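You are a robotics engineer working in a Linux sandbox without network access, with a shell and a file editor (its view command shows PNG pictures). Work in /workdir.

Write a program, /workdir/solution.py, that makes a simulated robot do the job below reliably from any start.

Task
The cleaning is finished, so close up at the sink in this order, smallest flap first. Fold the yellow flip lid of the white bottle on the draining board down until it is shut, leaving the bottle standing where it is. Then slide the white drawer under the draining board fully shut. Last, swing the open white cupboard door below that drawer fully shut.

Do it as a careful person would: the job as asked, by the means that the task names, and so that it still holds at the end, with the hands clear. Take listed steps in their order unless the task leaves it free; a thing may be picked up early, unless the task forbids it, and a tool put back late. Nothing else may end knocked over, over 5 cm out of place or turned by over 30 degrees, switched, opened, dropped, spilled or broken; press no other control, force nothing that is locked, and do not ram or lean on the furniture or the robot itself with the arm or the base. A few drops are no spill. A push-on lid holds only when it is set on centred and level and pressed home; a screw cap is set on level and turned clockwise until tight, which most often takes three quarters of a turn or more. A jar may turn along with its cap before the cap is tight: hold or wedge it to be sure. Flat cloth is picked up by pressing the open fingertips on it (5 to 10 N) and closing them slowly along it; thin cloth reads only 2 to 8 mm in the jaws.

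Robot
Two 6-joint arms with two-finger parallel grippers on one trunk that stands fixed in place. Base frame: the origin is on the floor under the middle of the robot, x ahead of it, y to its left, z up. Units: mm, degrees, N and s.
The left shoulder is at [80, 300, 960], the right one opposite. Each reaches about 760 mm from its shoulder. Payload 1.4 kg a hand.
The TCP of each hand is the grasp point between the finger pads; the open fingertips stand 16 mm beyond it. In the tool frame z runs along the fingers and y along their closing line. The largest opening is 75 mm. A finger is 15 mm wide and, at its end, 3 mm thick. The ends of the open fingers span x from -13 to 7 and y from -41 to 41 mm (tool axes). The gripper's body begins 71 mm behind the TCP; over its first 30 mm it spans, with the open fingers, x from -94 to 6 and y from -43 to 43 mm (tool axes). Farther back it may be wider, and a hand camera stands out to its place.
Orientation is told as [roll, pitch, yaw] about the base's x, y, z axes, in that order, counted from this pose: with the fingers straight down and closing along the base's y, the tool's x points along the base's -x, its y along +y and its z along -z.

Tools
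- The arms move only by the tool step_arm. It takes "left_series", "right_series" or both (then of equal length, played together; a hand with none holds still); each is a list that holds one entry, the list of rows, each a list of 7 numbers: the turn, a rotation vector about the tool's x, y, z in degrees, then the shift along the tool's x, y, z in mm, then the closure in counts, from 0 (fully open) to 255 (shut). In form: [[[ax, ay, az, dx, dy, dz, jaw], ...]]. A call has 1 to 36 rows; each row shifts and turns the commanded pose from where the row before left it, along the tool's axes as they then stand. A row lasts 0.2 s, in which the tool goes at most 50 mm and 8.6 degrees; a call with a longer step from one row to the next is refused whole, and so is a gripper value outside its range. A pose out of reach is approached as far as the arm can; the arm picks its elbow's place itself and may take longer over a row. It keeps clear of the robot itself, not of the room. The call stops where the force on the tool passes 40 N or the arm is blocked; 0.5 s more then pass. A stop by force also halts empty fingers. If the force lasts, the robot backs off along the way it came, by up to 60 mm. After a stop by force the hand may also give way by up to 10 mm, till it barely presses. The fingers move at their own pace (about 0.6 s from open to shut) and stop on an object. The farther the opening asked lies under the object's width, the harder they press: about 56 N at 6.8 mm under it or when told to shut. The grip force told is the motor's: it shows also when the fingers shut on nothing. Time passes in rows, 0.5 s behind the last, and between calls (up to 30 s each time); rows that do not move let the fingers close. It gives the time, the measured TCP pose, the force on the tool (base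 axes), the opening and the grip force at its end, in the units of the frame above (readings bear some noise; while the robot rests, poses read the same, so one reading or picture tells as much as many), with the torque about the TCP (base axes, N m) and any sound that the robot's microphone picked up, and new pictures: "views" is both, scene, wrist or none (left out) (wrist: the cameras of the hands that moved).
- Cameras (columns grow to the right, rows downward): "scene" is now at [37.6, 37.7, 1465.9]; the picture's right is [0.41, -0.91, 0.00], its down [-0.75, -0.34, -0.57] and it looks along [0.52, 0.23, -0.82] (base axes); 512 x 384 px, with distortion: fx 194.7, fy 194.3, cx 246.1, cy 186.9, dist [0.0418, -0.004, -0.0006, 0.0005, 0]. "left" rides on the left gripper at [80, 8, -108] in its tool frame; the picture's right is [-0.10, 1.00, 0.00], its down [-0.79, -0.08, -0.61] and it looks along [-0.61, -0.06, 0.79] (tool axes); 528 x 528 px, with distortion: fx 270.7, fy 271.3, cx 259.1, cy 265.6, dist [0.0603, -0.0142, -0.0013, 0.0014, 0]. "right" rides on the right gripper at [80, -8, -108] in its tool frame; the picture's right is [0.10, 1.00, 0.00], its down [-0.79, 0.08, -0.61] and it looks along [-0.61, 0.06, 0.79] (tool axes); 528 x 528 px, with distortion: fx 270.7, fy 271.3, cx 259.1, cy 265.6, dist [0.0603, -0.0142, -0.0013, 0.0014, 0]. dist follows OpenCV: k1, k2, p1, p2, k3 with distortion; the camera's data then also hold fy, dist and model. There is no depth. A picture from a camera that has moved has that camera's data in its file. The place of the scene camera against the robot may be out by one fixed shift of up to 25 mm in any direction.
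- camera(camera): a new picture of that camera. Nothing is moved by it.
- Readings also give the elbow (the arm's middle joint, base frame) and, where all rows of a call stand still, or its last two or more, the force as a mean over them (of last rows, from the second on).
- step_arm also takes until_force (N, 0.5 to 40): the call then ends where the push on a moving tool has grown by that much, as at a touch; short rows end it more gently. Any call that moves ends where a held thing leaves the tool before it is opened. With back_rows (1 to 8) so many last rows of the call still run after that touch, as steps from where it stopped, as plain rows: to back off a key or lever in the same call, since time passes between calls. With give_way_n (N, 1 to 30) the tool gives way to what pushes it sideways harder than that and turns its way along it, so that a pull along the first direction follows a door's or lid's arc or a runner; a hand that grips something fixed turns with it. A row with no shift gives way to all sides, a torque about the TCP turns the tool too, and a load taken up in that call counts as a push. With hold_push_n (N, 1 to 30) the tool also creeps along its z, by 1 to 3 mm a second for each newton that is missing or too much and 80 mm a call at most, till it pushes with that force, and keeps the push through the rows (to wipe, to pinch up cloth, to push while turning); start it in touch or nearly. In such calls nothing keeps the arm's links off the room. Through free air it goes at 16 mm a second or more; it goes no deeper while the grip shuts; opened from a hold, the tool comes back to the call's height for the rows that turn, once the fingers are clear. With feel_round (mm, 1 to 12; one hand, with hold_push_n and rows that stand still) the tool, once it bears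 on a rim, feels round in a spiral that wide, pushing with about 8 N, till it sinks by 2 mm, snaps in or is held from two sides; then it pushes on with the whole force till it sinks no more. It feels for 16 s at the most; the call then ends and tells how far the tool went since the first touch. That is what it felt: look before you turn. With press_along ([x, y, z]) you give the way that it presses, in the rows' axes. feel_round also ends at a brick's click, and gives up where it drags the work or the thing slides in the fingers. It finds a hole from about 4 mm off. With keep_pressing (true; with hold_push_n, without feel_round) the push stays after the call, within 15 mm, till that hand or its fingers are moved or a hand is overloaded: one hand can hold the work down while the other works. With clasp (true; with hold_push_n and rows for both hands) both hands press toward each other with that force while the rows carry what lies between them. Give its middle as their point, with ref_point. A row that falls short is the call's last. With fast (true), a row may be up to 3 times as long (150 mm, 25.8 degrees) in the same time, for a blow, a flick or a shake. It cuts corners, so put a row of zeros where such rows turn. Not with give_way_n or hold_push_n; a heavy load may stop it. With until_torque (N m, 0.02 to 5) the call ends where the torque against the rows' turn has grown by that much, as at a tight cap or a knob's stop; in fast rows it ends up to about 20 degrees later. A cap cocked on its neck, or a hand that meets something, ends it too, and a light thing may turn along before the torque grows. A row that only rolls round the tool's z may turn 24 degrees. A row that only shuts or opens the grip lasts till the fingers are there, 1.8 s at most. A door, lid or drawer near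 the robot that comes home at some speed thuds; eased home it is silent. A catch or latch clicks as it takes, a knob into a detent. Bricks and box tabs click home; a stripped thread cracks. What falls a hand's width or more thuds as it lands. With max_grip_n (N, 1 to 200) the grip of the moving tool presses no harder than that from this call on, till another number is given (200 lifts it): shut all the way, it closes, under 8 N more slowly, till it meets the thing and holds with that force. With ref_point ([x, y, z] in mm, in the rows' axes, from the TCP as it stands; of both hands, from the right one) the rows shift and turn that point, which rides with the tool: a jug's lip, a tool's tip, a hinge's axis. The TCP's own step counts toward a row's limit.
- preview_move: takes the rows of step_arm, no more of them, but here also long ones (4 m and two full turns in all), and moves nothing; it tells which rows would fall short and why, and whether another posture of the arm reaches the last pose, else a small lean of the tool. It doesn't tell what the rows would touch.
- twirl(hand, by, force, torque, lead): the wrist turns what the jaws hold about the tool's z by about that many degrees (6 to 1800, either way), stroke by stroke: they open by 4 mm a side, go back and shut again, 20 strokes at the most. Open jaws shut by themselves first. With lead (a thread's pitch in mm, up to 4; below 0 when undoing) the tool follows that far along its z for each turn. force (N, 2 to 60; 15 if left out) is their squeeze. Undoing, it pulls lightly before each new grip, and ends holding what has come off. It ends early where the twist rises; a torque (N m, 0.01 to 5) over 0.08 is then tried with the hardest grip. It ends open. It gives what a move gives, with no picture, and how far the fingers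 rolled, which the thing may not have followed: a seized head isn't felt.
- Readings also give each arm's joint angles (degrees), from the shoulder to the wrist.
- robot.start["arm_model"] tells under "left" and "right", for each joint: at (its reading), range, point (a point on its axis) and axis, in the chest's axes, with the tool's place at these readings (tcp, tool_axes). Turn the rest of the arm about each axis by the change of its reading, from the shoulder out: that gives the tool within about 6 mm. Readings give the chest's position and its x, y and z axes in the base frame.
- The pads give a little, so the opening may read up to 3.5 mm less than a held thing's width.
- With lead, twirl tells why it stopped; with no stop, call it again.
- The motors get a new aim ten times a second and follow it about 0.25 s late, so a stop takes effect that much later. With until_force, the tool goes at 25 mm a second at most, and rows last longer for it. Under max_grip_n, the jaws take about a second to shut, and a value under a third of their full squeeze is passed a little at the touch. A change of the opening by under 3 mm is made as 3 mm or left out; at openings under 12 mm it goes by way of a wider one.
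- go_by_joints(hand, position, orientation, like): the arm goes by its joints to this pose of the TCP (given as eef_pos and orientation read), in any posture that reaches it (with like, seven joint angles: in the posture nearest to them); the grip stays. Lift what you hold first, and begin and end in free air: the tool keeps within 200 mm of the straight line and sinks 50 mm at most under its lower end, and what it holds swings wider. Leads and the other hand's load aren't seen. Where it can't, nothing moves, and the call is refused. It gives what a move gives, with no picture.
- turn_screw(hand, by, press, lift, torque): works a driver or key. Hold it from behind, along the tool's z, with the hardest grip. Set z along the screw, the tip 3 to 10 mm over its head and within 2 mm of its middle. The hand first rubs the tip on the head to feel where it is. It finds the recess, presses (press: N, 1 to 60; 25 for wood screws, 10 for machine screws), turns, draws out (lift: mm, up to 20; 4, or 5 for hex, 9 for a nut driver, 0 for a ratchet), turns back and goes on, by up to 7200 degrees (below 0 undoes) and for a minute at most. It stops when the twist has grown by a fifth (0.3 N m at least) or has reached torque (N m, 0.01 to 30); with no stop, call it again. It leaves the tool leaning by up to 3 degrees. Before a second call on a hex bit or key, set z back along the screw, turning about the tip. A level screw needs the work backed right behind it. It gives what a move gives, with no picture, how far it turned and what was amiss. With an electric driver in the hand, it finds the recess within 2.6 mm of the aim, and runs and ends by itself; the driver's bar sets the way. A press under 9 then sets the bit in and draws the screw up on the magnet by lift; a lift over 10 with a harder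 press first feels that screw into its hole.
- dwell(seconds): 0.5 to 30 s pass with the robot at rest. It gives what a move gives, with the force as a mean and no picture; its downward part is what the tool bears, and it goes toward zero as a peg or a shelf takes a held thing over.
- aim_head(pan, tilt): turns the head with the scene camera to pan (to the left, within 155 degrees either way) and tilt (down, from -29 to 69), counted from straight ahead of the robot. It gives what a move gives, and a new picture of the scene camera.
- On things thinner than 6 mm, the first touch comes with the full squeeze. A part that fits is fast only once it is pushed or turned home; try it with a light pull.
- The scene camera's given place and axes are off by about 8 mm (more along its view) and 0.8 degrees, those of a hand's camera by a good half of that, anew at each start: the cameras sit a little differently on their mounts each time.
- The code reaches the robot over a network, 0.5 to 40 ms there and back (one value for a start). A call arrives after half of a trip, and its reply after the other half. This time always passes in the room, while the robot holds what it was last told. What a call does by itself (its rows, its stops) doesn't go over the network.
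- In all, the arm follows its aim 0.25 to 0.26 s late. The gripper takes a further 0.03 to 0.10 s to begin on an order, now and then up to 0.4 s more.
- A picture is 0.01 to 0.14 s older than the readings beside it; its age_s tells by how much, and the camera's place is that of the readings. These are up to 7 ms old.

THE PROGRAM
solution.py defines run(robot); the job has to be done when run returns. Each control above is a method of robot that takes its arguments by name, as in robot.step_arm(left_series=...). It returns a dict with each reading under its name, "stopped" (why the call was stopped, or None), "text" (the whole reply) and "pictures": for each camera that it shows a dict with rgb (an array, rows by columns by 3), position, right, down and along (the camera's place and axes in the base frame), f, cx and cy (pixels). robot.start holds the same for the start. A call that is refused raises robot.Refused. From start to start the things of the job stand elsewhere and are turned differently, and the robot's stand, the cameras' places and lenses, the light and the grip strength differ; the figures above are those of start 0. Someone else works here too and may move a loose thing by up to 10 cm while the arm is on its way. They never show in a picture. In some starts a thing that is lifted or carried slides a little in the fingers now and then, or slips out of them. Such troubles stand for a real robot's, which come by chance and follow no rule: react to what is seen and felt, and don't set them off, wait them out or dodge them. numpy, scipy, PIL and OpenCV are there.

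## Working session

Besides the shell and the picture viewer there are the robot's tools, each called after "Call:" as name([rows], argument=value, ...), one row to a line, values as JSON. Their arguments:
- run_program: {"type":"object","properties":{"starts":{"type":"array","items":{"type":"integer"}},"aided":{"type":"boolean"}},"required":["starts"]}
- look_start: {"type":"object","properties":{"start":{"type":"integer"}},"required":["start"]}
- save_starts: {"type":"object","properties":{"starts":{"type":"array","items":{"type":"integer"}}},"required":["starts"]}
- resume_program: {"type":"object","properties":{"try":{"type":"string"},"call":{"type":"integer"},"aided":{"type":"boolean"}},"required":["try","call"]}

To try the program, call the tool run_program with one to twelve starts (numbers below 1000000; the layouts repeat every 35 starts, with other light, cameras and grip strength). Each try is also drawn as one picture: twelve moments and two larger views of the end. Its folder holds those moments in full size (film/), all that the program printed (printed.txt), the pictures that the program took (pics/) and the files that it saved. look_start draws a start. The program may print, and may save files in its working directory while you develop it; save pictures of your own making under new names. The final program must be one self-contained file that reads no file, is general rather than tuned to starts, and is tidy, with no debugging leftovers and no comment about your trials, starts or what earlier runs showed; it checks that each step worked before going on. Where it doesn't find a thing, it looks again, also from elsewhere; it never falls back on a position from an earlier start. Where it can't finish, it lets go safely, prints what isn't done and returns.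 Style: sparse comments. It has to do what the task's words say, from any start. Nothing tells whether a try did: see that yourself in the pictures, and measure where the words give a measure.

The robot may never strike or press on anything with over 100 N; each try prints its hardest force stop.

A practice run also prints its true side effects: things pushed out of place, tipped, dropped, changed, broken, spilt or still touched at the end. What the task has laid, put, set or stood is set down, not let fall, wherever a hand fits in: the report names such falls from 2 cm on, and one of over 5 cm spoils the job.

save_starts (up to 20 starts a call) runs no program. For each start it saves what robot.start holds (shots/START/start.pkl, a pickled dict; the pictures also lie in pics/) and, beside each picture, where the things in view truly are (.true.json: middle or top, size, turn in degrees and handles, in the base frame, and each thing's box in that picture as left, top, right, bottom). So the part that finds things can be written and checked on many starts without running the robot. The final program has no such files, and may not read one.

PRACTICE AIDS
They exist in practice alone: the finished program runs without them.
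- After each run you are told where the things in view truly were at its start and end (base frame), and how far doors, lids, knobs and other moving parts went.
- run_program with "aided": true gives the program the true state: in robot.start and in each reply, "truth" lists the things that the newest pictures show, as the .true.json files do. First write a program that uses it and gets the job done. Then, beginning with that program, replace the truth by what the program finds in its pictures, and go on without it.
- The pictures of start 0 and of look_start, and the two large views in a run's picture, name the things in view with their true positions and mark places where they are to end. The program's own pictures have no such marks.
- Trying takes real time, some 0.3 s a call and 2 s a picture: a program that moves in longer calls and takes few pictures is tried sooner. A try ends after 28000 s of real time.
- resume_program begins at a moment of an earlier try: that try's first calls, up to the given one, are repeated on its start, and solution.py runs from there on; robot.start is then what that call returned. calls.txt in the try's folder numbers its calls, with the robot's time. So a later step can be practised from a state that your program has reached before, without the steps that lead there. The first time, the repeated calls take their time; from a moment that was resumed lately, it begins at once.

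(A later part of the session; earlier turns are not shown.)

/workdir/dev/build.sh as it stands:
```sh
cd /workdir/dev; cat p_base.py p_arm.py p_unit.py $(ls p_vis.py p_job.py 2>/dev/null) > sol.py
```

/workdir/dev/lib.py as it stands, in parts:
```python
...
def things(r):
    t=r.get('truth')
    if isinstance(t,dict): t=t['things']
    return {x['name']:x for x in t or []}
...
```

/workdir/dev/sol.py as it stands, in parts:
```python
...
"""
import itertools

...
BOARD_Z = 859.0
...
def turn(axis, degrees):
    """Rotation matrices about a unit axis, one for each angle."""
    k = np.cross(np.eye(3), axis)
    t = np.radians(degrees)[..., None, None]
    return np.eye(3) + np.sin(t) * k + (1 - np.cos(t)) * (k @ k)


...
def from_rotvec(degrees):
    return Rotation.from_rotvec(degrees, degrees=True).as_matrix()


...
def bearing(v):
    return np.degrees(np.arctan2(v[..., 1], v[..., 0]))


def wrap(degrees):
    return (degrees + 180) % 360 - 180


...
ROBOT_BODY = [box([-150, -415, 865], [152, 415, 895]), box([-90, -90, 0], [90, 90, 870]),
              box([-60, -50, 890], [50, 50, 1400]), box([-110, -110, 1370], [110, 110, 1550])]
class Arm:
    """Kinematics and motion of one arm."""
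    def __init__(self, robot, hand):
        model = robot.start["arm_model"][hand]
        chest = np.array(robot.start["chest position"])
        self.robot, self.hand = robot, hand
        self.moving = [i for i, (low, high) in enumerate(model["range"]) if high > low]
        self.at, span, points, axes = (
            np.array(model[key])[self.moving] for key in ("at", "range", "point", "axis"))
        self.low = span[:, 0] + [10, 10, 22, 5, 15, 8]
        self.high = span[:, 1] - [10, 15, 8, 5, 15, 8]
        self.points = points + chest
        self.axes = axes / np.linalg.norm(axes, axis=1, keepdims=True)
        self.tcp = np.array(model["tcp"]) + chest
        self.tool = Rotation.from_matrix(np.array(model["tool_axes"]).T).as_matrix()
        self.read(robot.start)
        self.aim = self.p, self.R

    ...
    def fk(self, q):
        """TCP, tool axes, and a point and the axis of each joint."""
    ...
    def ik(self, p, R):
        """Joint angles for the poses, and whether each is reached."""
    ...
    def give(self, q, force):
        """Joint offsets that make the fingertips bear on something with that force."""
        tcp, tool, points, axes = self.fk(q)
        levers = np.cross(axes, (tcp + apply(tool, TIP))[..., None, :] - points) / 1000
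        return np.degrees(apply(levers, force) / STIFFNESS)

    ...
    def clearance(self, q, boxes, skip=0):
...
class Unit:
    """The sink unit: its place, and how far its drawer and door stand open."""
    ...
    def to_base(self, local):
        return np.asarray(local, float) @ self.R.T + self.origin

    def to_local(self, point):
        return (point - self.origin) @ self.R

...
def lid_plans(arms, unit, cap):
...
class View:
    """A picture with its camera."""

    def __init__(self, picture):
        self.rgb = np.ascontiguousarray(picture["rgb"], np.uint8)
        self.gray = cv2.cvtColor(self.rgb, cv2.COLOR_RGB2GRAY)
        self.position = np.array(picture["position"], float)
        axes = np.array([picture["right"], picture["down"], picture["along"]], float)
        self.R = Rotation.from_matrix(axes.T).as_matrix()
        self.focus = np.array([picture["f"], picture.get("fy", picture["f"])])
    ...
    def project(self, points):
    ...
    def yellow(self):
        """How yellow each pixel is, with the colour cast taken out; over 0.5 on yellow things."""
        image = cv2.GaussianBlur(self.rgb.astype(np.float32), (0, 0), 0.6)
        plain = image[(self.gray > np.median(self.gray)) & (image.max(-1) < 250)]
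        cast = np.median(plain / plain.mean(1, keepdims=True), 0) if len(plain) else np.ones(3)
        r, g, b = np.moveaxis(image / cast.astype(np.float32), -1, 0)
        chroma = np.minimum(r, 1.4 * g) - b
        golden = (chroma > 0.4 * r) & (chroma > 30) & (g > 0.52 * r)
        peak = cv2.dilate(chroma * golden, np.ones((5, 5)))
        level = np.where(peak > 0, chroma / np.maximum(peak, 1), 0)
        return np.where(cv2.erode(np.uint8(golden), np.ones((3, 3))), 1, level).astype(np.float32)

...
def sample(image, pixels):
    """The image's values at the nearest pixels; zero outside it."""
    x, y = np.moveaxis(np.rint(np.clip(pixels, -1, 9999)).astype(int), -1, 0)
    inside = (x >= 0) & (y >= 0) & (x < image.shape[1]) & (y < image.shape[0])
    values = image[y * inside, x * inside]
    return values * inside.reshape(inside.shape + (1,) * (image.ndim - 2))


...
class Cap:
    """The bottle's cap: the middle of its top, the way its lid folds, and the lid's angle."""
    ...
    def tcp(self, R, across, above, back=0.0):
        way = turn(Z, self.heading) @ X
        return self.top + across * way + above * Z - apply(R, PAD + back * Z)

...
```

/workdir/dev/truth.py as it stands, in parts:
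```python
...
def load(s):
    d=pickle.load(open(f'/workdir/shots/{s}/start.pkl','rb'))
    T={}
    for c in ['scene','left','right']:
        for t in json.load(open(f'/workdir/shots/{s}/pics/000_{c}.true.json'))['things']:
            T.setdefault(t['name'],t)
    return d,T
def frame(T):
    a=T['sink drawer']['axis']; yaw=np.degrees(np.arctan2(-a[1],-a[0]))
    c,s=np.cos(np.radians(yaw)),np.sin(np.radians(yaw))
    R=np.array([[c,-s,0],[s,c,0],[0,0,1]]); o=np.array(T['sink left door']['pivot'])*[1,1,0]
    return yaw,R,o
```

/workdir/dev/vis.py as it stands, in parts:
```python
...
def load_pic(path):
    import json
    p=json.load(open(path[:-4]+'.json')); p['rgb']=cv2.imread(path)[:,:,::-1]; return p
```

View /workdir/v/b.png

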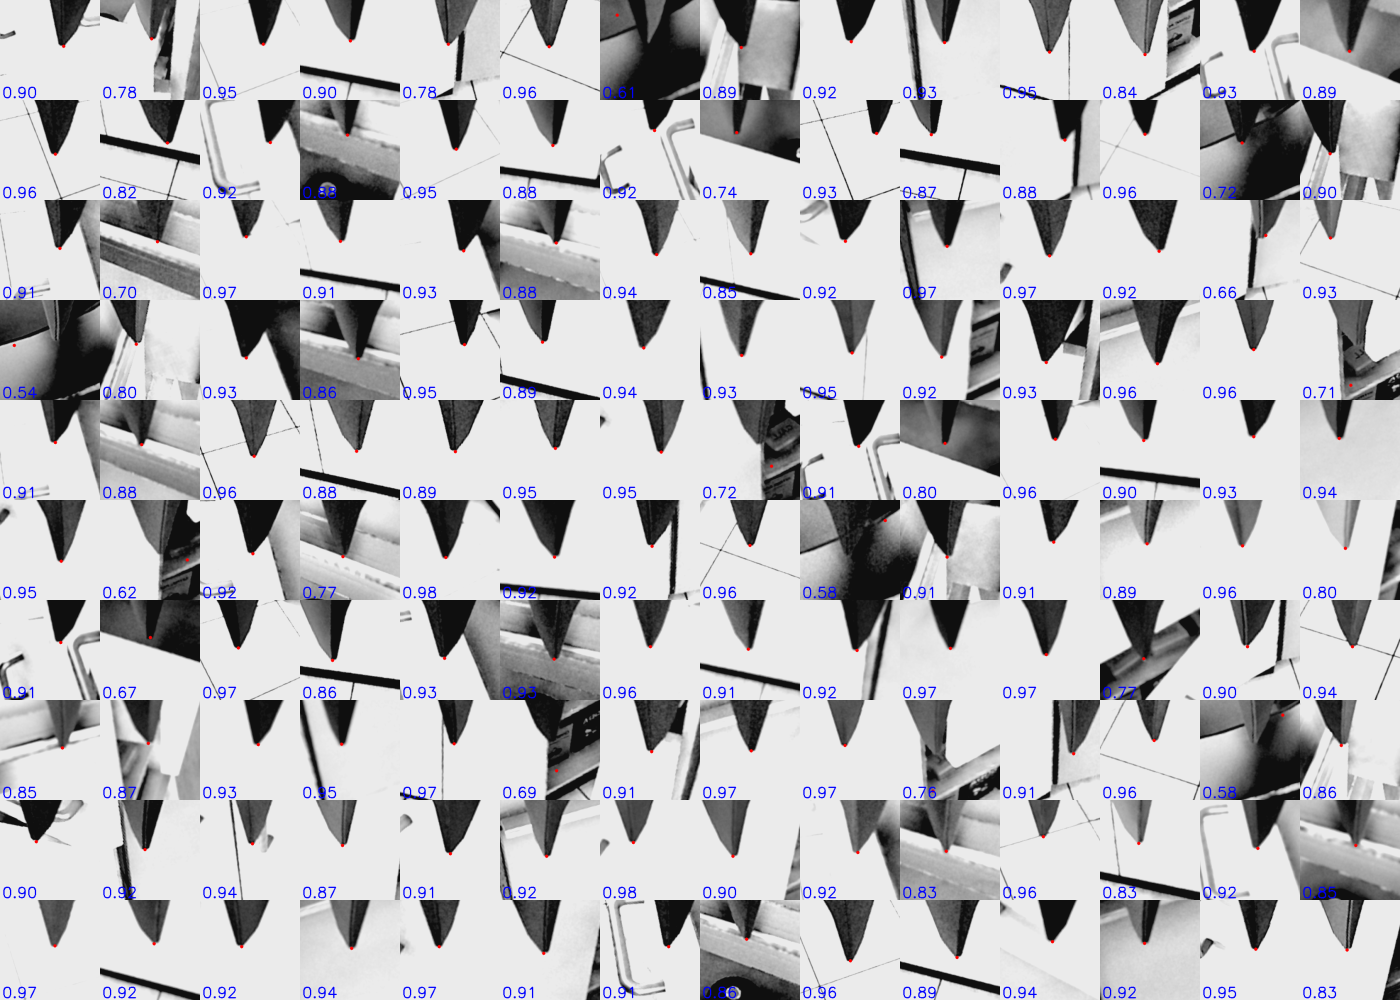

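```bash
cd /workdir/dev; cat > tlid.py <<'E'
from sol import *; import truth
np.set_printoptions(precision=1,suppress=True,linewidth=200)
for s in range(35):
    d,T=truth.load(s); yaw,S,o=truth.frame(T)
    class Rb: start=d
    arms=[Arm(Rb,h) for h in ('left','right')]
    if s==0: print(d['arm_model']['left']['range'],arms[0].points,arms[0].axes,arms[0].at)
    unit=Unit(o,yaw,60,20)
    cap=Cap(np.array(T['cream cleaner flip lid']['pivot'])+S@[0,20,-2],yaw+90,100)
    P=lid_plans(arms,unit,cap); c,a,R,ch=P[0]
    q=a.ik(cap.tcp(R,12,11),R)[0]; g=a.give(q,-36*Z); p2=a.fk(q+g)[0]
    print(s,round(yaw),cap.top[:2],unit.to_local(cap.top)[:2],'r',round(np.linalg.norm((cap.top-a.points[0])[:2])),a.hand,ch,len(P),'q',q,'give',g,'clear %.0f'%a.clearance(q+g,ROBOT_BODY))
E
python tlid.py
```

```text
[[-148.0, 173.0], [-88.0, 118.0], [0.0, 0.0], [2.0, 175.0], [-88.0, 88.0], [2.0, 178.0], [-118.0, 118.0]] [[  59.9  300.1  919.2]
 [  79.9  300.   960.1]
 [ 116.1  299.8 1221.6]
 [ 349.3  298.7 1125.6]
 [ 389.   298.5 1051.7]
 [ 349.5  298.4 1016.3]] [[ 0.  0. -1.]
 [ 0.  1.  0.]
 [ 0.  1.  0.]
 [ 0.  1.  0.]
 [ 1. -0.  0.]
 [-0.  0.  1.]] [  0.3   7.9 118.3  53.7  89.6  -0.3]
0 45 [508.9 368.1] [  91.2 -112.2] r 454 left [-95.  10.] 23 q [  4.8  -4.5 119.7 -11.3 134.    9.8] give [ 0.  10.8 11.4 40.  -6.1  0. ] clear 47
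1 -45 [713.1 -76.9] [  79.2 -112.9] r 690 right [-50.  10.] 116 q [ 26.1  57.6  30.4  13.6 120.6   6. ] give [ 0.  17.7 11.9 45.4 -3.7  0. ] clear 81
2 0 [756. 250.] [  77. -113.] r 698 left [-85.  10.] 63 q [  5.5  47.6  49.3   3.3 100.4   1.9] give [ 0.  17.7 12.7 50.  -1.1 -0. ] clear 107
3 45 [518.9 499.1] [140.7 -76.9] r 500 left [-80.  10.] 50 q [-12.    5.8 109.5 -11.8 132.2   9.2] give [ 0.  12.2 11.5 40.9 -5.7 -0. ] clear 78
4 45 [614.9 474.1] [ 241.1 -112.2] r 582 left [-80.  10.] 50 q [ -6.4  25.7  83.5  -4.2 137.6  11.1] give [ 0.  14.2 11.3 38.3 -6.9 -0. ] clear 147
5 45 [592.9 522.1] [ 209.3 -112.9] r 577 left [-80.  10.] 57 q [-12.9  22.5  88.5  -7.7 131.4   8.9] give [ 0.  14.2 11.6 41.2 -5.5  0. ] clear 148
6 -45 [720.1 -83.9] [  89.1 -112.9] r 695 right [-50.  10.] 102 q [ 25.2  60.3  25.2  16.  119.7   5.7] give [ 0.  17.8 11.9 45.7 -3.6  0. ] clear 76
7 45 [500.9 500.1] [ 178.9 -113.6] r 484 left [-80.  10.] 50 q [-12.7   2.1 113.4 -12.1 131.5   9. ] give [ 0.  11.8 11.5 41.2 -5.5  0. ] clear 62
8 45 [461.9 532.1] [ 173.9 -112.9] r 464 left [-80.  10.] 53 q [-19.9  -4.  119.8 -13.6 124.5   7. ] give [ 0.  11.4 11.9 44.  -4.3 -0. ] clear 29
9 0 [729. 200.] [ 200. -113.] r 677 left [-80.  10.] 68 q [ 12.8  42.6  57.8   0.4 112.4   4.2] give [ 0.  17.1 12.5 47.8 -2.6 -0. ] clear 115
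10 -45 [781.1 -95.9] [140.7 -78.3] r 750 right [-35.  -3.] 9 q [18.1 69.2 24.  -3.3 98.1 -0.4] give [ 0.  19.3 13.  52.5  0.   0.1] clear 62
11 45 [442.9 505.1] [141.4 -69.1] r 434 left [-80.  10.] 45 q [-16.2 -10.  124.9 -12.1 128.1   8. ] give [ 0.  10.5 11.7 42.6 -4.9 -0. ] clear 21
12 0 [783. 250.] [ 104. -113.] r 725 left [-90.   4.] 34 q [ 3.9 53.2 44.9 -4.1 93.9  0.3] give [ 0.  18.4 13.  52.  -0.2 -0. ] clear 97
13 0 [702. 100.] [ 173. -113.] r 673 left [-90.  10.] 56 q [ 21.3  40.5  61.4  -1.2 111.    3.9] give [ 0.  16.9 12.5 48.1 -2.4  0. ] clear 116
14 45 [448.9 498.1] [140.7 -78.3] r 436 left [-80.  10.] 44 q [-14.6  -9.1 124.1 -11.9 129.7   8.4] give [ 0.  10.5 11.6 42.  -5.2  0. ] clear 24
15 0 [675. 150.] [  96. -113.] r 633 left [-80.  10.] 70 q [ 20.   32.4  74.4  -5.2 119.5   5.7] give [ 0.  15.9 12.2 45.8 -3.5  0. ] clear 133
16 45 [563.9 493.1] [ 168.3 -112.9] r 540 left [-80.  10.] 51 q [ -9.8  15.1  98.3  -9.4 134.3   9.9] give [ 0.  13.2 11.4 39.9 -6.1 -0. ] clear 122
17 0 [720. 117.] [ 141. -146.] r 685 left [-95.  10.] 49 q [ 17.5  42.6  58.   -0.4 102.3   2.2] give [ 0.  17.3 12.7 49.7 -1.4 -0. ] clear 113
18 45 [591.9 450.1] [ 207.9 -112.9] r 553 left [-80.  10.] 44 q [ -3.6  20.1  91.1  -5.4 140.4  12.3] give [ 0.  13.4 11.1 36.9 -7.6 -0. ] clear 156
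19 -45 [715.1 -78.9] [  82.  -112.9] r 692 right [-50.  10.] 110 q [ 25.8  58.5  28.6  14.5 120.3   5.9] give [ 0.  17.7 11.9 45.5 -3.7  0. ] clear 79
20 0 [670. 158.] [ 141. -155.] r 626 left [-80.  10.] 71 q [ 19.2  30.5  77.2  -6.3 118.8   5.5] give [ 0.  15.7 12.2 46.  -3.4 -0. ] clear 136
21 45 [600.9 530.1] [ 220.6 -112.9] r 588 left [-80.  10.] 58 q [-13.6  24.6  85.5  -6.9 130.6   8.7] give [ 0.  14.5 11.7 41.5 -5.4  0. ] clear 147
22 45 [573.9 433.1] [ 183.1 -112.2] r 531 left [-80.  10.] 43 q [ -1.4  16.   96.3  -5.7 142.5  13.3] give [ 0.  12.8 10.9 35.7 -8.2  0. ] clear 143
23 0 [720.  14.] [ 141. -149.] r 731 right [-75.   4.] 49 q [ 29.6  62.   28.2   4.  104.6   1. ] give [ 0.  18.7 12.7 51.  -0.7  0. ] clear 67
24 -45 [ 795.1 -151.9] [ 140.  -158.2] r 750 right [-40.  -3.] 9 q [13.9 69.3 24.  -3.1 98.9 -0.5] give [ 0.  19.3 12.9 52.4 -0.   0.1] clear 64
25 0 [773. 250.] [  94. -113.] r 715 left [-90.   7.] 46 q [ 4.  51.2 45.8  0.1 94.   0.5] give [ 0.  18.2 12.9 51.3 -0.3  0. ] clear 101
26 0 [613. 100.] [  84. -113.] r 683 right [-80.  10.] 180 q [ 44.2  53.2  38.6  10.2 123.6   6.7] give [ 0.  17.4 11.9 44.3 -4.2  0. ] clear 79
27 -45 [711.1 -73.9] [  75.7 -112.2] r 689 right [-50.  10.] 120 q [ 26.5  57.4  30.8  13.5 120.9   6.1] give [ 0.  17.7 11.9 45.3 -3.8 -0. ] clear 81
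28 0 [749. 250.] [ 170. -113.] r 691 left [-80.  10.] 66 q [  7.1  46.4  51.4   2.7 106.8   3.1] give [ 0.  17.5 12.6 49.  -1.9  0. ] clear 109
29 0 [670. 153.] [ 141. -160.] r 627 left [-80.  10.] 71 q [ 19.8  30.9  76.6  -6.1 119.3   5.7] give [ 0.  15.7 12.2 45.8 -3.5  0. ] clear 135
30 45 [466.9 537.1] [ 181.  -112.9] r 471 left [-80.  10.] 57 q [-20.4  -2.7 118.6 -13.8 124.    6.8] give [ 0.  11.6 11.9 44.2 -4.2 -0. ] clear 32
31 45 [612.9 471.1] [ 237.6 -112.9] r 579 left [-80.  10.] 50 q [ -6.   25.2  84.2  -4.3 138.   11.3] give [ 0.  14.1 11.2 38.1 -7.  -0. ] clear 148
32 0 [745. 200.] [ 216. -113.] r 692 left [-85.  10.] 59 q [ 11.   46.4  51.4   2.6 105.8   2.9] give [ 0.  17.5 12.6 49.2 -1.8  0. ] clear 108
33 45 [612.9 471.1] [ 237.6 -112.9] r 579 left [-80.  10.] 50 q [ -6.   25.1  84.3  -4.3 138.   11.3] give [ 0.  14.1 11.2 38.1 -7.  -0. ] clear 148
34 0 [745. 200.] [ 216. -113.] r 692 left [-85.  10.] 59 q [ 11.   46.3  51.5   2.6 105.8   2.9] give [ 0.  17.5 12.6 49.2 -1.8  0. ] clear 109
```

```bash
cd /workdir/dev; cat > tz.py <<'E'
from sol import *; import truth,glob
from vis import load_pic
tiles=[]
for s in (24,8,12):
    d,T=truth.load(s); yaw,S,o=truth.frame(T); fs=sorted(glob.glob(f'../runs/009_start{s}/pics/*scene.png'))
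    for f in (fs[1],fs[-1]):
        v=View(load_pic(f)); c=v.project(o+S@[0,-250,620])
        g=np.stack(np.meshgrid(np.arange(-90,90,1/3),np.arange(-80,80,1/3)),-1)+c
        tiles.append(cv2.remap(v.rgb,g[...,0].astype('f4'),g[...,1].astype('f4'),cv2.INTER_CUBIC)[:,:,::-1])
cv2.imwrite('../v/a.png',np.vstack([np.hstack(tiles[0::2]),np.hstack(tiles[1::2])]))
for n in T:
    if 'sink' in n: print(T[n])
E
python tz.py
```

```text
{'name': 'sink drawer', 'centre': [780.0, 163.0, 734.0], 'handles': [[591.0, 165.0, 752.0]], 'moves': 'slides', 'axis': [-1.0, 0.0, 0.0], 'now': 60.0, 'shut_open': [0.0, 334.0], 'box': [146, 221, 269, 266]}
{'name': 'sink left door', 'centre': [618.0, 171.0, 390.0], 'handles': [[532.0, 41.0, 575.0]], 'moves': 'turns', 'axis': [0.0, 0.0, -1.0], 'pivot': [679.0, 363.0, 105.0], 'now': 20.0, 'shut_open': [0.0, 95.0], 'box': [165, 261, 261, 349]}
```

View /workdir/v/a.png

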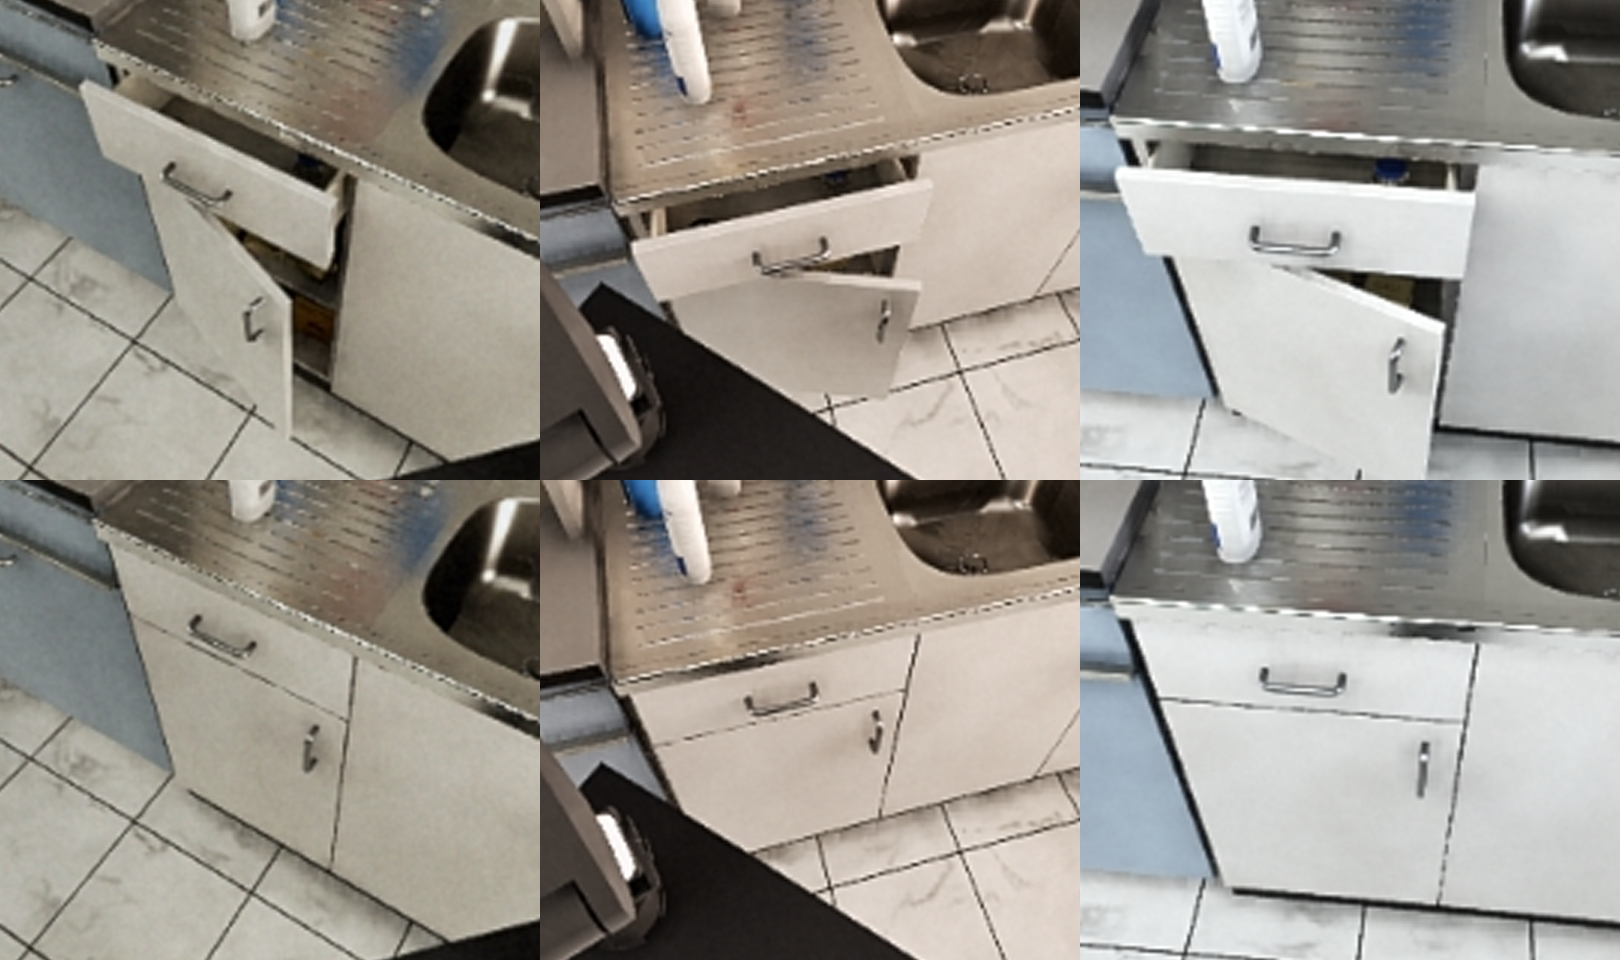

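```bash
cd /workdir/dev; cp sol.py sol_old.py; cat > p_vis.py <<'E'


def sample(image, pixels, *layer):
    """The image's values at the nearest pixels; zero outside it."""
    x, y = np.moveaxis(np.rint(np.clip(pixels, -1, 9999)).astype(int), -1, 0)
    inside = (x >= 0) & (y >= 0) & (x < image.shape[1]) & (y < image.shape[0])
    return image[y * inside, x * inside, *layer] * inside


class View:
    """A picture with its camera."""

    def __init__(self, picture):
        self.rgb = np.ascontiguousarray(picture["rgb"], np.uint8)
        self.gray = cv2.cvtColor(self.rgb, cv2.COLOR_RGB2GRAY)
        self.position = np.array(picture["position"], float)
        axes = np.array([picture["right"], picture["down"], picture["along"]], float)
        self.R = Rotation.from_matrix(axes.T).as_matrix()
        self.focus = np.array([picture["f"], picture.get("fy", picture["f"])])
        self.centre = np.array([picture["cx"], picture["cy"]])
        self.dist = np.array(picture.get("dist", np.zeros(5)), float)

    def project(self, points):
        x, y, z = np.moveaxis((points - self.position) @ self.R, -1, 0)
        x, y = x / np.maximum(z, 1), y / np.maximum(z, 1)
        k1, k2, p1, p2, k3 = self.dist
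        r2 = np.minimum(x * x + y * y, 3)
        gain = 1 + r2 * (k1 + r2 * (k2 + r2 * k3))
        bent = [x * gain + 2 * p1 * x * y + p2 * (r2 + 2 * x * x),
                y * gain + 2 * p2 * x * y + p1 * (r2 + 2 * y * y)]
        return np.stack(bent, -1) * self.focus + self.centre

    def rays(self, pixels):
        flat = ((np.reshape(pixels, (-1, 2)) - self.centre) / self.focus)[:, None]
        flat = cv2.undistortPoints(flat, np.eye(3), self.dist)[:, 0]
        rays = np.c_[flat, np.ones(len(flat))] @ self.R.T
        return rays / np.linalg.norm(rays, axis=1, keepdims=True)

    @cached_property
    def doubled(self):
        return cv2.resize(self.gray, None, fx=2, fy=2, interpolation=cv2.INTER_CUBIC)

    @cached_property
    def unhidden(self):
        """1 wherever the robot's own black parts are not in the way."""
        black = cv2.morphologyEx(np.uint8(self.gray < 60), cv2.MORPH_OPEN, np.ones((11, 11)))
        return 1 - cv2.dilate(black, np.ones((9, 9)))

    def room_axes(self, guesses):
        """The room's three directions as the picture's straight edges show them, or None."""
        ends = cv2.createLineSegmentDetector(cv2.LSD_REFINE_STD, 0.7).detect(self.doubled)[0]
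        if ends is None:
            return None
        ends = ends.reshape(-1, 2, 2) / 2 - 0.25
        length = np.linalg.norm(ends[:, 0] - ends[:, 1], axis=1)
        keep = (length > 10) & (sample(self.unhidden, ends.mean(1)) > 0)
        if keep.sum() < 12:
            return None
        normals = np.cross(self.rays(ends[keep, 0]), self.rays(ends[keep, 1]))
        normals /= np.linalg.norm(normals, axis=1, keepdims=True)
        weights = np.minimum(length[keep], 60) ** 1.5
        votes = np.exp(-(np.abs(normals @ guesses).min(-1) / 0.02) ** 2) @ weights
        axes = guesses[votes.argmax()]
        for tolerance in np.radians(np.repeat([1.5, 1.0, 0.7, 0.5], 3)):
            along = axes.T[np.abs(normals @ axes).argmin(1)]
            miss = (normals * along).sum(1)
            J = np.cross(along, normals)
            Jw = J.T * weights / (1 + (miss / tolerance) ** 2) ** 2
            axes = from_rotvec(np.degrees(np.linalg.solve(Jw @ J + np.eye(3), -Jw @ miss))) @ axes
        return axes

    @cached_property
    def edge_nearness(self):
        """One over the distance to an edge, for 24 directions of the step from dark to light."""
        image = cv2.GaussianBlur(np.log(self.doubled + np.float32(40)), (0, 0), 1.3)
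        dx, dy = (np.int16(1000 * cv2.Sobel(image, -1, *d)) for d in ((1, 0), (0, 1)))
        edges = cv2.Canny(dx, dy, 60, 120, L2gradient=True) > 0
        direction = np.degrees(np.arctan2(dy, dx))
        layers = [np.uint8(~edges | (np.abs(wrap(direction - 15 * i)) > 19)) for i in range(24)]
        return np.dstack([2 / (cv2.distanceTransform(layer, cv2.DIST_L2, 3) + 0.01)
                          for layer in layers])

    def support(self, edges, tolerance):
        """For short edges with the dark side on their left: how well the picture shows each."""
        pixels = self.project(edges)
        direction = bearing(pixels[..., 1, :] - pixels[..., 0, :]) + 90
        layer = np.rint(direction / 15).astype(int) % 24
        near = (tolerance * sample(self.edge_nearness, 2 * pixels[..., 0, :] + 0.5, layer)) ** 2
        return near / (1 + near)

    @cached_property
    def yellow(self):
        """How yellow each pixel is, with the colour cast taken out; over 0.5 on yellow things."""
        image = cv2.GaussianBlur(self.rgb.astype(np.float32), (0, 0), 0.6)
        plain = image[(self.gray > np.median(self.gray)) & (image.max(-1) < 250)]
        cast = np.median(plain / plain.mean(1, keepdims=True), 0) if len(plain) else np.ones(3)
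        r, g, b = np.moveaxis(image / cast.astype(np.float32), -1, 0)
        chroma = np.minimum(r, 1.4 * g) - b
        golden = (chroma > 0.4 * r) & (chroma > 30) & (g > 0.52 * r)
        peak = cv2.dilate(chroma * golden, np.ones((5, 5)))
        level = np.where(peak > 0, chroma / np.maximum(peak, 1), 0)
        return np.where(cv2.erode(np.uint8(golden), np.ones((3, 3))), 1, level).astype(np.float32)

    def yellow_outlines(self):
        """The outlines of yellow things, without the stretches that border on black."""
        mask = np.uint8(cv2.resize(self.yellow, None, fx=3, fy=3) > 0.5)
        groups = cv2.connectedComponents(cv2.dilate(np.uint8(self.yellow > 0.5), np.ones((9, 9))))[1]
        light = cv2.erode(cv2.dilate(self.rgb.max(-1), np.ones((3, 3))), np.ones((9, 9)))
        contours = cv2.findContours(mask, cv2.RETR_EXTERNAL, cv2.CHAIN_APPROX_NONE)[0]
        pixels = (np.concatenate([np.zeros((0, 1, 2)), *contours])[:, 0] - 1) / 3
        group = sample(groups, pixels) * (sample(light, pixels) > 55)
        return [pixels[group == i] for i in np.flatnonzero(np.bincount(group, minlength=1) > 50) if i]

    def fingertip(self, root, tip):
        """The pixel of a dark finger's end near where it is expected, or None."""
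        root, tip = self.project(np.array([root, tip]))
        ahead = (tip - root) / np.linalg.norm(tip - root)
        grid = np.dstack(np.meshgrid(*[np.arange(-120, 121) / 3] * 2))
        pixels = np.float32(tip + grid @ np.array([[-ahead[1], ahead[0]], ahead]))
        patch = cv2.remap(self.gray, pixels, None, cv2.INTER_CUBIC)
        x, y = np.moveaxis(grid[84:133, 96:145], -1, 0)
        wedge = np.float32(np.clip(np.maximum(y, np.abs(x) + y / 2 - 1.8), -0.8, 0.8))
        match = cv2.matchTemplate(np.log(np.float32(np.clip(patch, 30, 160))), wedge, cv2.TM_CCOEFF_NORMED)
        _, best, _, (column, row) = cv2.minMaxLoc(match)
        return pixels[row + 36, column + 24] if best > 0.8 else None
E
cat > p_find.py <<'E'


def trace(*corners, pitch=25.0, both=False):
    """Short edges along a line; with both, a thin dark line instead of a step."""
    corners, edges = np.array(corners, float), []
    for a, b in zip(corners, corners[1:]):
        length = np.linalg.norm(b - a)
        count = max(1, round(length / pitch))
        points = a + (np.arange(count)[:, None] + 0.5) / count * (b - a)
        edges += [np.stack([points, points + sign * (b - a) / length], 1) for sign in (1, -1)[:1 + both]]
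    return np.concatenate(edges)


def basin(middle):
    t = np.radians(np.arange(0, 361, 9))
    x, y = (np.sign(c) * np.abs(c) ** BASIN[0] for c in (np.cos(t), np.sin(t)))
    return trace(*np.c_[BASIN[1] + BASIN[2] * x, middle + BASIN[3] * y, np.full(len(t), BOARD_Z)], pitch=40)

BASIN=[0.5,215,170,178]
UNIT_EDGES = np.concatenate([
    basin(-612), basin(-1020),
    trace([-5, 0, 855], [-5, -1235, 855], pitch=40, both=True),
    trace([0, -818, 820], [0, -818, 105], pitch=40, both=True),
    trace([0, -400, 105], [0, -1235, 105], pitch=40, both=True),
    trace([0, 0, 105], [0, 0, 820], pitch=40)])


def search(score, best, *stages):
    """Coarse to fine search of a position; each stage is (step, tolerance)."""
    for step, tolerance in stages:
        trials = best + step * np.array(list(itertools.product(range(-3, 4), repeat=3)))
        scores = score(trials, tolerance)
        best = trials[scores.argmax()]
    return scores.max(), best


def find_unit(view):
    """The unit as the head's picture shows it, or None. The view is levelled on it."""
    axes = view.room_axes(turn(Z, np.arange(0, 90.0)))
    if axes is None:
        return None
    around = np.array(list(itertools.product(range(250, 1001, 20), range(-500, 1301, 20), [0])))
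    fits = []
    for R in axes @ turn(Z, np.arange(4) * 90.0):
        def score(origins, tolerance, edges=UNIT_EDGES @ R.T):
            return view.support(origins[:, None, None] + edges, tolerance).mean(1)

        if R[:, 0] @ view.R[:, 2] > -0.2:
            origins = view.position + (around - view.position[2] * Z) @ R.T
            for i in score(origins, 4).argsort()[-4:]:
                fits.append((*search(score, origins[i], (12, 2.5), (4, 1.5), (1.5, 1.0)), R))
    best, origin, R = max(fits, key=lambda fit: fit[0])
    view.fits = sorted([(round(f[0], 2), np.round(np.linalg.norm(f[1] - origin))) for f in fits])[::-1]
    level = turn(Z, bearing(R[:, 0])) @ R.T
    origin = view.position + level @ (origin - view.position)
    view.R, view.position = level @ view.R, view.position - origin[2] * Z
    return Unit(origin * [1, 1, 0], bearing(R[:, 0]))
E
sed -i 's/^import itertools$/import itertools\nfrom functools import cached_property/' p_base.py
echo 'cd /workdir/dev; cat p_base.py p_arm.py p_unit.py p_vis.py p_find.py $(ls p_cap.py p_job.py 2>/dev/null) > sol.py' > build.sh; mv p_job.py old_job.py; sh build.sh
cat > tunit.py <<'E'
from sol import *; import truth,time,glob,pickle
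from vis import load_pic
np.set_printoptions(precision=1,suppress=True,linewidth=200)
items=[(s,f'../shots/{s}/pics/000_scene.png') for s in range(35)]+[(s,f) for s in (24,8,12) for f in sorted(glob.glob(f'../runs/009_start{s}/pics/*scene.png'))[1:]]
out=[]
for s,f in items:
    d,T=truth.load(s); yaw,S,o=truth.frame(T); t=time.time()
    v=View(load_pic(f)); p0=v.position.copy(); u=find_unit(v)
    print(s,'yaw %.1f'%(u.yaw-yaw),(u.origin-o)@S,'dz %.0f'%(v.position-p0)[2],float(v.fits[0][0]),[(float(a),float(b)) for a,b in v.fits if b>50][:1],'%.1fs'%(time.time()-t))
    out.append((s,f,u.origin,u.yaw,v.position,v.R,(u.origin-o)@S,(v.position-p0)[2]))
pickle.dump(out,open('fits.pkl','wb'))
E
python tunit.py
```

```text
0 yaw -0.3 [26.  19.7  0. ] dz 7 0.5799999833106995 [(0.27000001072883606, 1168.0)] 1.2s
1 yaw -0.5 [517.8 603.3   0. ] dz 22 0.3199999928474426 [(0.28999999165534973, 593.0)] 1.0s
2 yaw -0.6 [-5.5  3.3  0. ] dz -1 0.38999998569488525 [(0.36000001430511475, 410.0)] 1.5s
3 yaw -0.5 [11.9 28.8  0. ] dz 9 0.5299999713897705 [(0.20000000298023224, 889.0)] 1.1s
4 yaw -0.2 [0.1 1.1 0. ] dz -24 0.49000000953674316 [(0.30000001192092896, 741.0)] 1.3s
5 yaw -1.2 [ 1.4 12.9  0. ] dz -8 0.5400000214576721 [(0.23999999463558197, 1062.0)] 1.1s
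6 yaw -0.0 [520.2 487.3   0. ] dz 28 0.2800000011920929 [(0.27000001072883606, 131.0)] 1.0s
7 yaw -0.3 [-15.4  -6.4   0. ] dz -2 0.47999998927116394 [(0.3199999928474426, 664.0)] 1.4s
8 yaw 0.2 [-2.9 -7.2  0. ] dz 8 0.5299999713897705 [(0.25999999046325684, 1227.0)] 1.3s
9 yaw -0.2 [10.3 12.6  0. ] dz 24 0.3799999952316284 [(0.30000001192092896, 404.0)] 1.3s
10 yaw -0.1 [494.1 603.1   0. ] dz -6 0.30000001192092896 [(0.23000000417232513, 1390.0)] 1.0s
11 yaw 1.8 [-13.8  11.8   0. ] dz -8 0.5799999833106995 [(0.30000001192092896, 1262.0)] 1.0s
12 yaw 0.1 [-27.4  -3.8   0. ] dz -3 0.46000000834465027 [(0.3700000047683716, 411.0)] 1.3s
13 yaw 0.2 [25.7  9.7  0. ] dz 1 0.4099999964237213 [(0.20999999344348907, 269.0)] 1.3s
14 yaw 0.2 [11.1 -3.   0. ] dz 8 0.5400000214576721 [(0.23999999463558197, 1223.0)] 1.3s
15 yaw -0.1 [-18.3 -10.8   0. ] dz 15 0.4099999964237213 [(0.3100000023841858, 424.0)] 1.4s
16 yaw -0.4 [17.9  4.2  0. ] dz 0 0.5199999809265137 [(0.20999999344348907, 1066.0)] 1.1s
17 yaw 0.2 [ 10.5 -17.7   0. ] dz -3 0.3499999940395355 [(0.2800000011920929, 792.0)] 1.0s
18 yaw -0.3 [24.3 10.6  0. ] dz -5 0.6100000143051147 [(0.25999999046325684, 1028.0)] 1.1s
19 yaw -0.3 [-17.  415.4   0. ] dz -13 0.3499999940395355 [(0.3199999928474426, 52.0)] 1.0s
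20 yaw 0.2 [-4.7 18.7  0. ] dz 10 0.38999998569488525 [(0.33000001311302185, 411.0)] 1.1s
21 yaw -0.6 [10.3  5.1  0. ] dz -5 0.5899999737739563 [(0.20000000298023224, 938.0)] 1.3s
22 yaw 0.7 [-6.4  0.5  0. ] dz -4 0.5899999737739563 [(0.3100000023841858, 1205.0)] 1.1s
23 yaw 0.5 [15.9  0.3  0. ] dz -7 0.38999998569488525 [(0.3199999928474426, 466.0)] 1.3s
24 yaw -0.3 [  1.4 500.    0. ] dz -25 0.3400000035762787 [(0.23999999463558197, 703.0)] 1.0s
25 yaw -0.6 [ 21.9 393.3   0. ] dz 6 0.3700000047683716 [(0.33000001311302185, 381.0)] 1.0s
26 yaw 0.8 [-7.4 33.1  0. ] dz -0 0.3700000047683716 [(0.28999999165534973, 749.0)] 1.4s
27 yaw 0.1 [-46.5 443.    0. ] dz -35 0.3199999928474426 [(0.30000001192092896, 531.0)] 0.9s
28 yaw -0.1 [-27.1 410.7   0. ] dz -15 0.3100000023841858 [(0.30000001192092896, 354.0)] 1.0s
29 yaw -0.0 [ -5.2 433.7   0. ] dz 5 0.33000001311302185 [(0.28999999165534973, 353.0)] 1.0s
30 yaw 1.1 [7.4 7.4 0. ] dz -9 0.49000000953674316 [(0.18000000715255737, 872.0)] 1.2s
31 yaw 0.6 [12.6 16.4  0. ] dz -9 0.5699999928474426 [(0.2800000011920929, 1205.0)] 0.9s
32 yaw 0.6 [-115.7  789.6    0. ] dz 40 0.3199999928474426 [(0.3100000023841858, 577.0)] 1.0s
33 yaw 0.2 [-6.7 -1.6  0. ] dz -12 0.5899999737739563 [(0.3199999928474426, 1209.0)] 1.0s
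34 yaw 0.4 [-20.4 -13.4   0. ] dz 3 0.44999998807907104 [(0.2800000011920929, 487.0)] 1.2s
24 yaw -0.3 [20.7 16.4  0. ] dz -6 0.4300000071525574 [(0.3799999952316284, 407.0)] 1.0s
24 yaw -0.3 [ 18.7 422.1   0. ] dz -11 0.44999998807907104 [(0.44999998807907104, 404.0)] 1.1s
8 yaw 0.3 [ -4.3 -13.6   0. ] dz 9 0.5600000023841858 [(0.2800000011920929, 1235.0)] 1.3s
8 yaw 0.3 [ -3.2 -13.9   0. ] dz 8 0.5799999833106995 [(0.44999998807907104, 411.0)] 1.3s
12 yaw 0.0 [-21.8  -4.4   0. ] dz -3 0.5299999713897705 [(0.4000000059604645, 411.0)] 1.3s
12 yaw 0.0 [-21.3  -4.4   0. ] dz -5 0.5400000214576721 [(0.44999998807907104, 409.0)] 1.4s
```

```bash
cd /workdir/dev; cat > tavg.py <<'E'
from sol import *; import pickle,sys
from vis import load_pic
F=[f for f in pickle.load(open('fits.pkl','rb')) if np.linalg.norm(f[6])<60]
print(len(F),np.mean([f[6] for f in F],0),np.mean([f[7] for f in F]))
views=[]
for s,f,o,yaw,p,R,_,_ in F:
    v=View(load_pic(f)); v.position,v.R=p,R; views.append((v,Unit(o,yaw)))
def avg(P):
    ims=[]
    for v,u in views:
        px=v.project(u.to_base(P)).astype('f4'); im=cv2.remap(v.rgb,px,None,cv2.INTER_CUBIC).astype('f4')
        im*=170/np.percentile(v.gray,75)
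        bad=cv2.remap(v.unhidden*0+1,px,None,cv2.INTER_NEAREST)==0; im[bad]=np.nan; ims.append(im)
    A=np.sort(np.array(ims),axis=0); n=(~np.isnan(A)).sum(0)
    return np.nan_to_num(np.take_along_axis(A,(n*0.6).astype(int)[None].clip(0,len(ims)-1),0)[0])
V,U=np.meshgrid(np.arange(400,-1400,-1.25),np.arange(600,-100,-1.25)); top=avg(np.stack([U,V,V*0+859],-1))
V,Zz=np.meshgrid(np.arange(400,-1400,-1.25),np.arange(950,0,-1.25)); fr=avg(np.stack([V*0,V,Zz],-1))
im=np.vstack([top,fr]).clip(0,255).astype('u1')[:,:,::-1].copy(); k=0.8
for v in range(300,-1400,-100):
    x=int((400-v)*k); cv2.putText(im,str(v),(x,12),0,0.4,(0,0,255))
    for y in range(0,1650,100): yy=y if y<700 else y+50; cv2.circle(im,(x,int(yy*k)),1,(0,0,255),-1)
for u in range(500,-100,-100): cv2.putText(im,str(u),(0,int((600-u)*k)),0,0.4,(0,0,255))
for z in range(900,0,-100): cv2.putText(im,str(z),(0,int((1650-z)*k)),0,0.4,(0,0,255))
for e in UNIT_EDGES[:,0]:
    y=600-e[0] if e[2]>850 else 1650-e[2]; cv2.circle(im,(int((400-e[1])*k),int(y*k)),1,(0,255,0),-1)
cv2.imwrite('../v/a.png',im)
E
python tavg.py
```

```text
30 [0.89828502 3.74469688 0.        ] -0.46778629223760315
```

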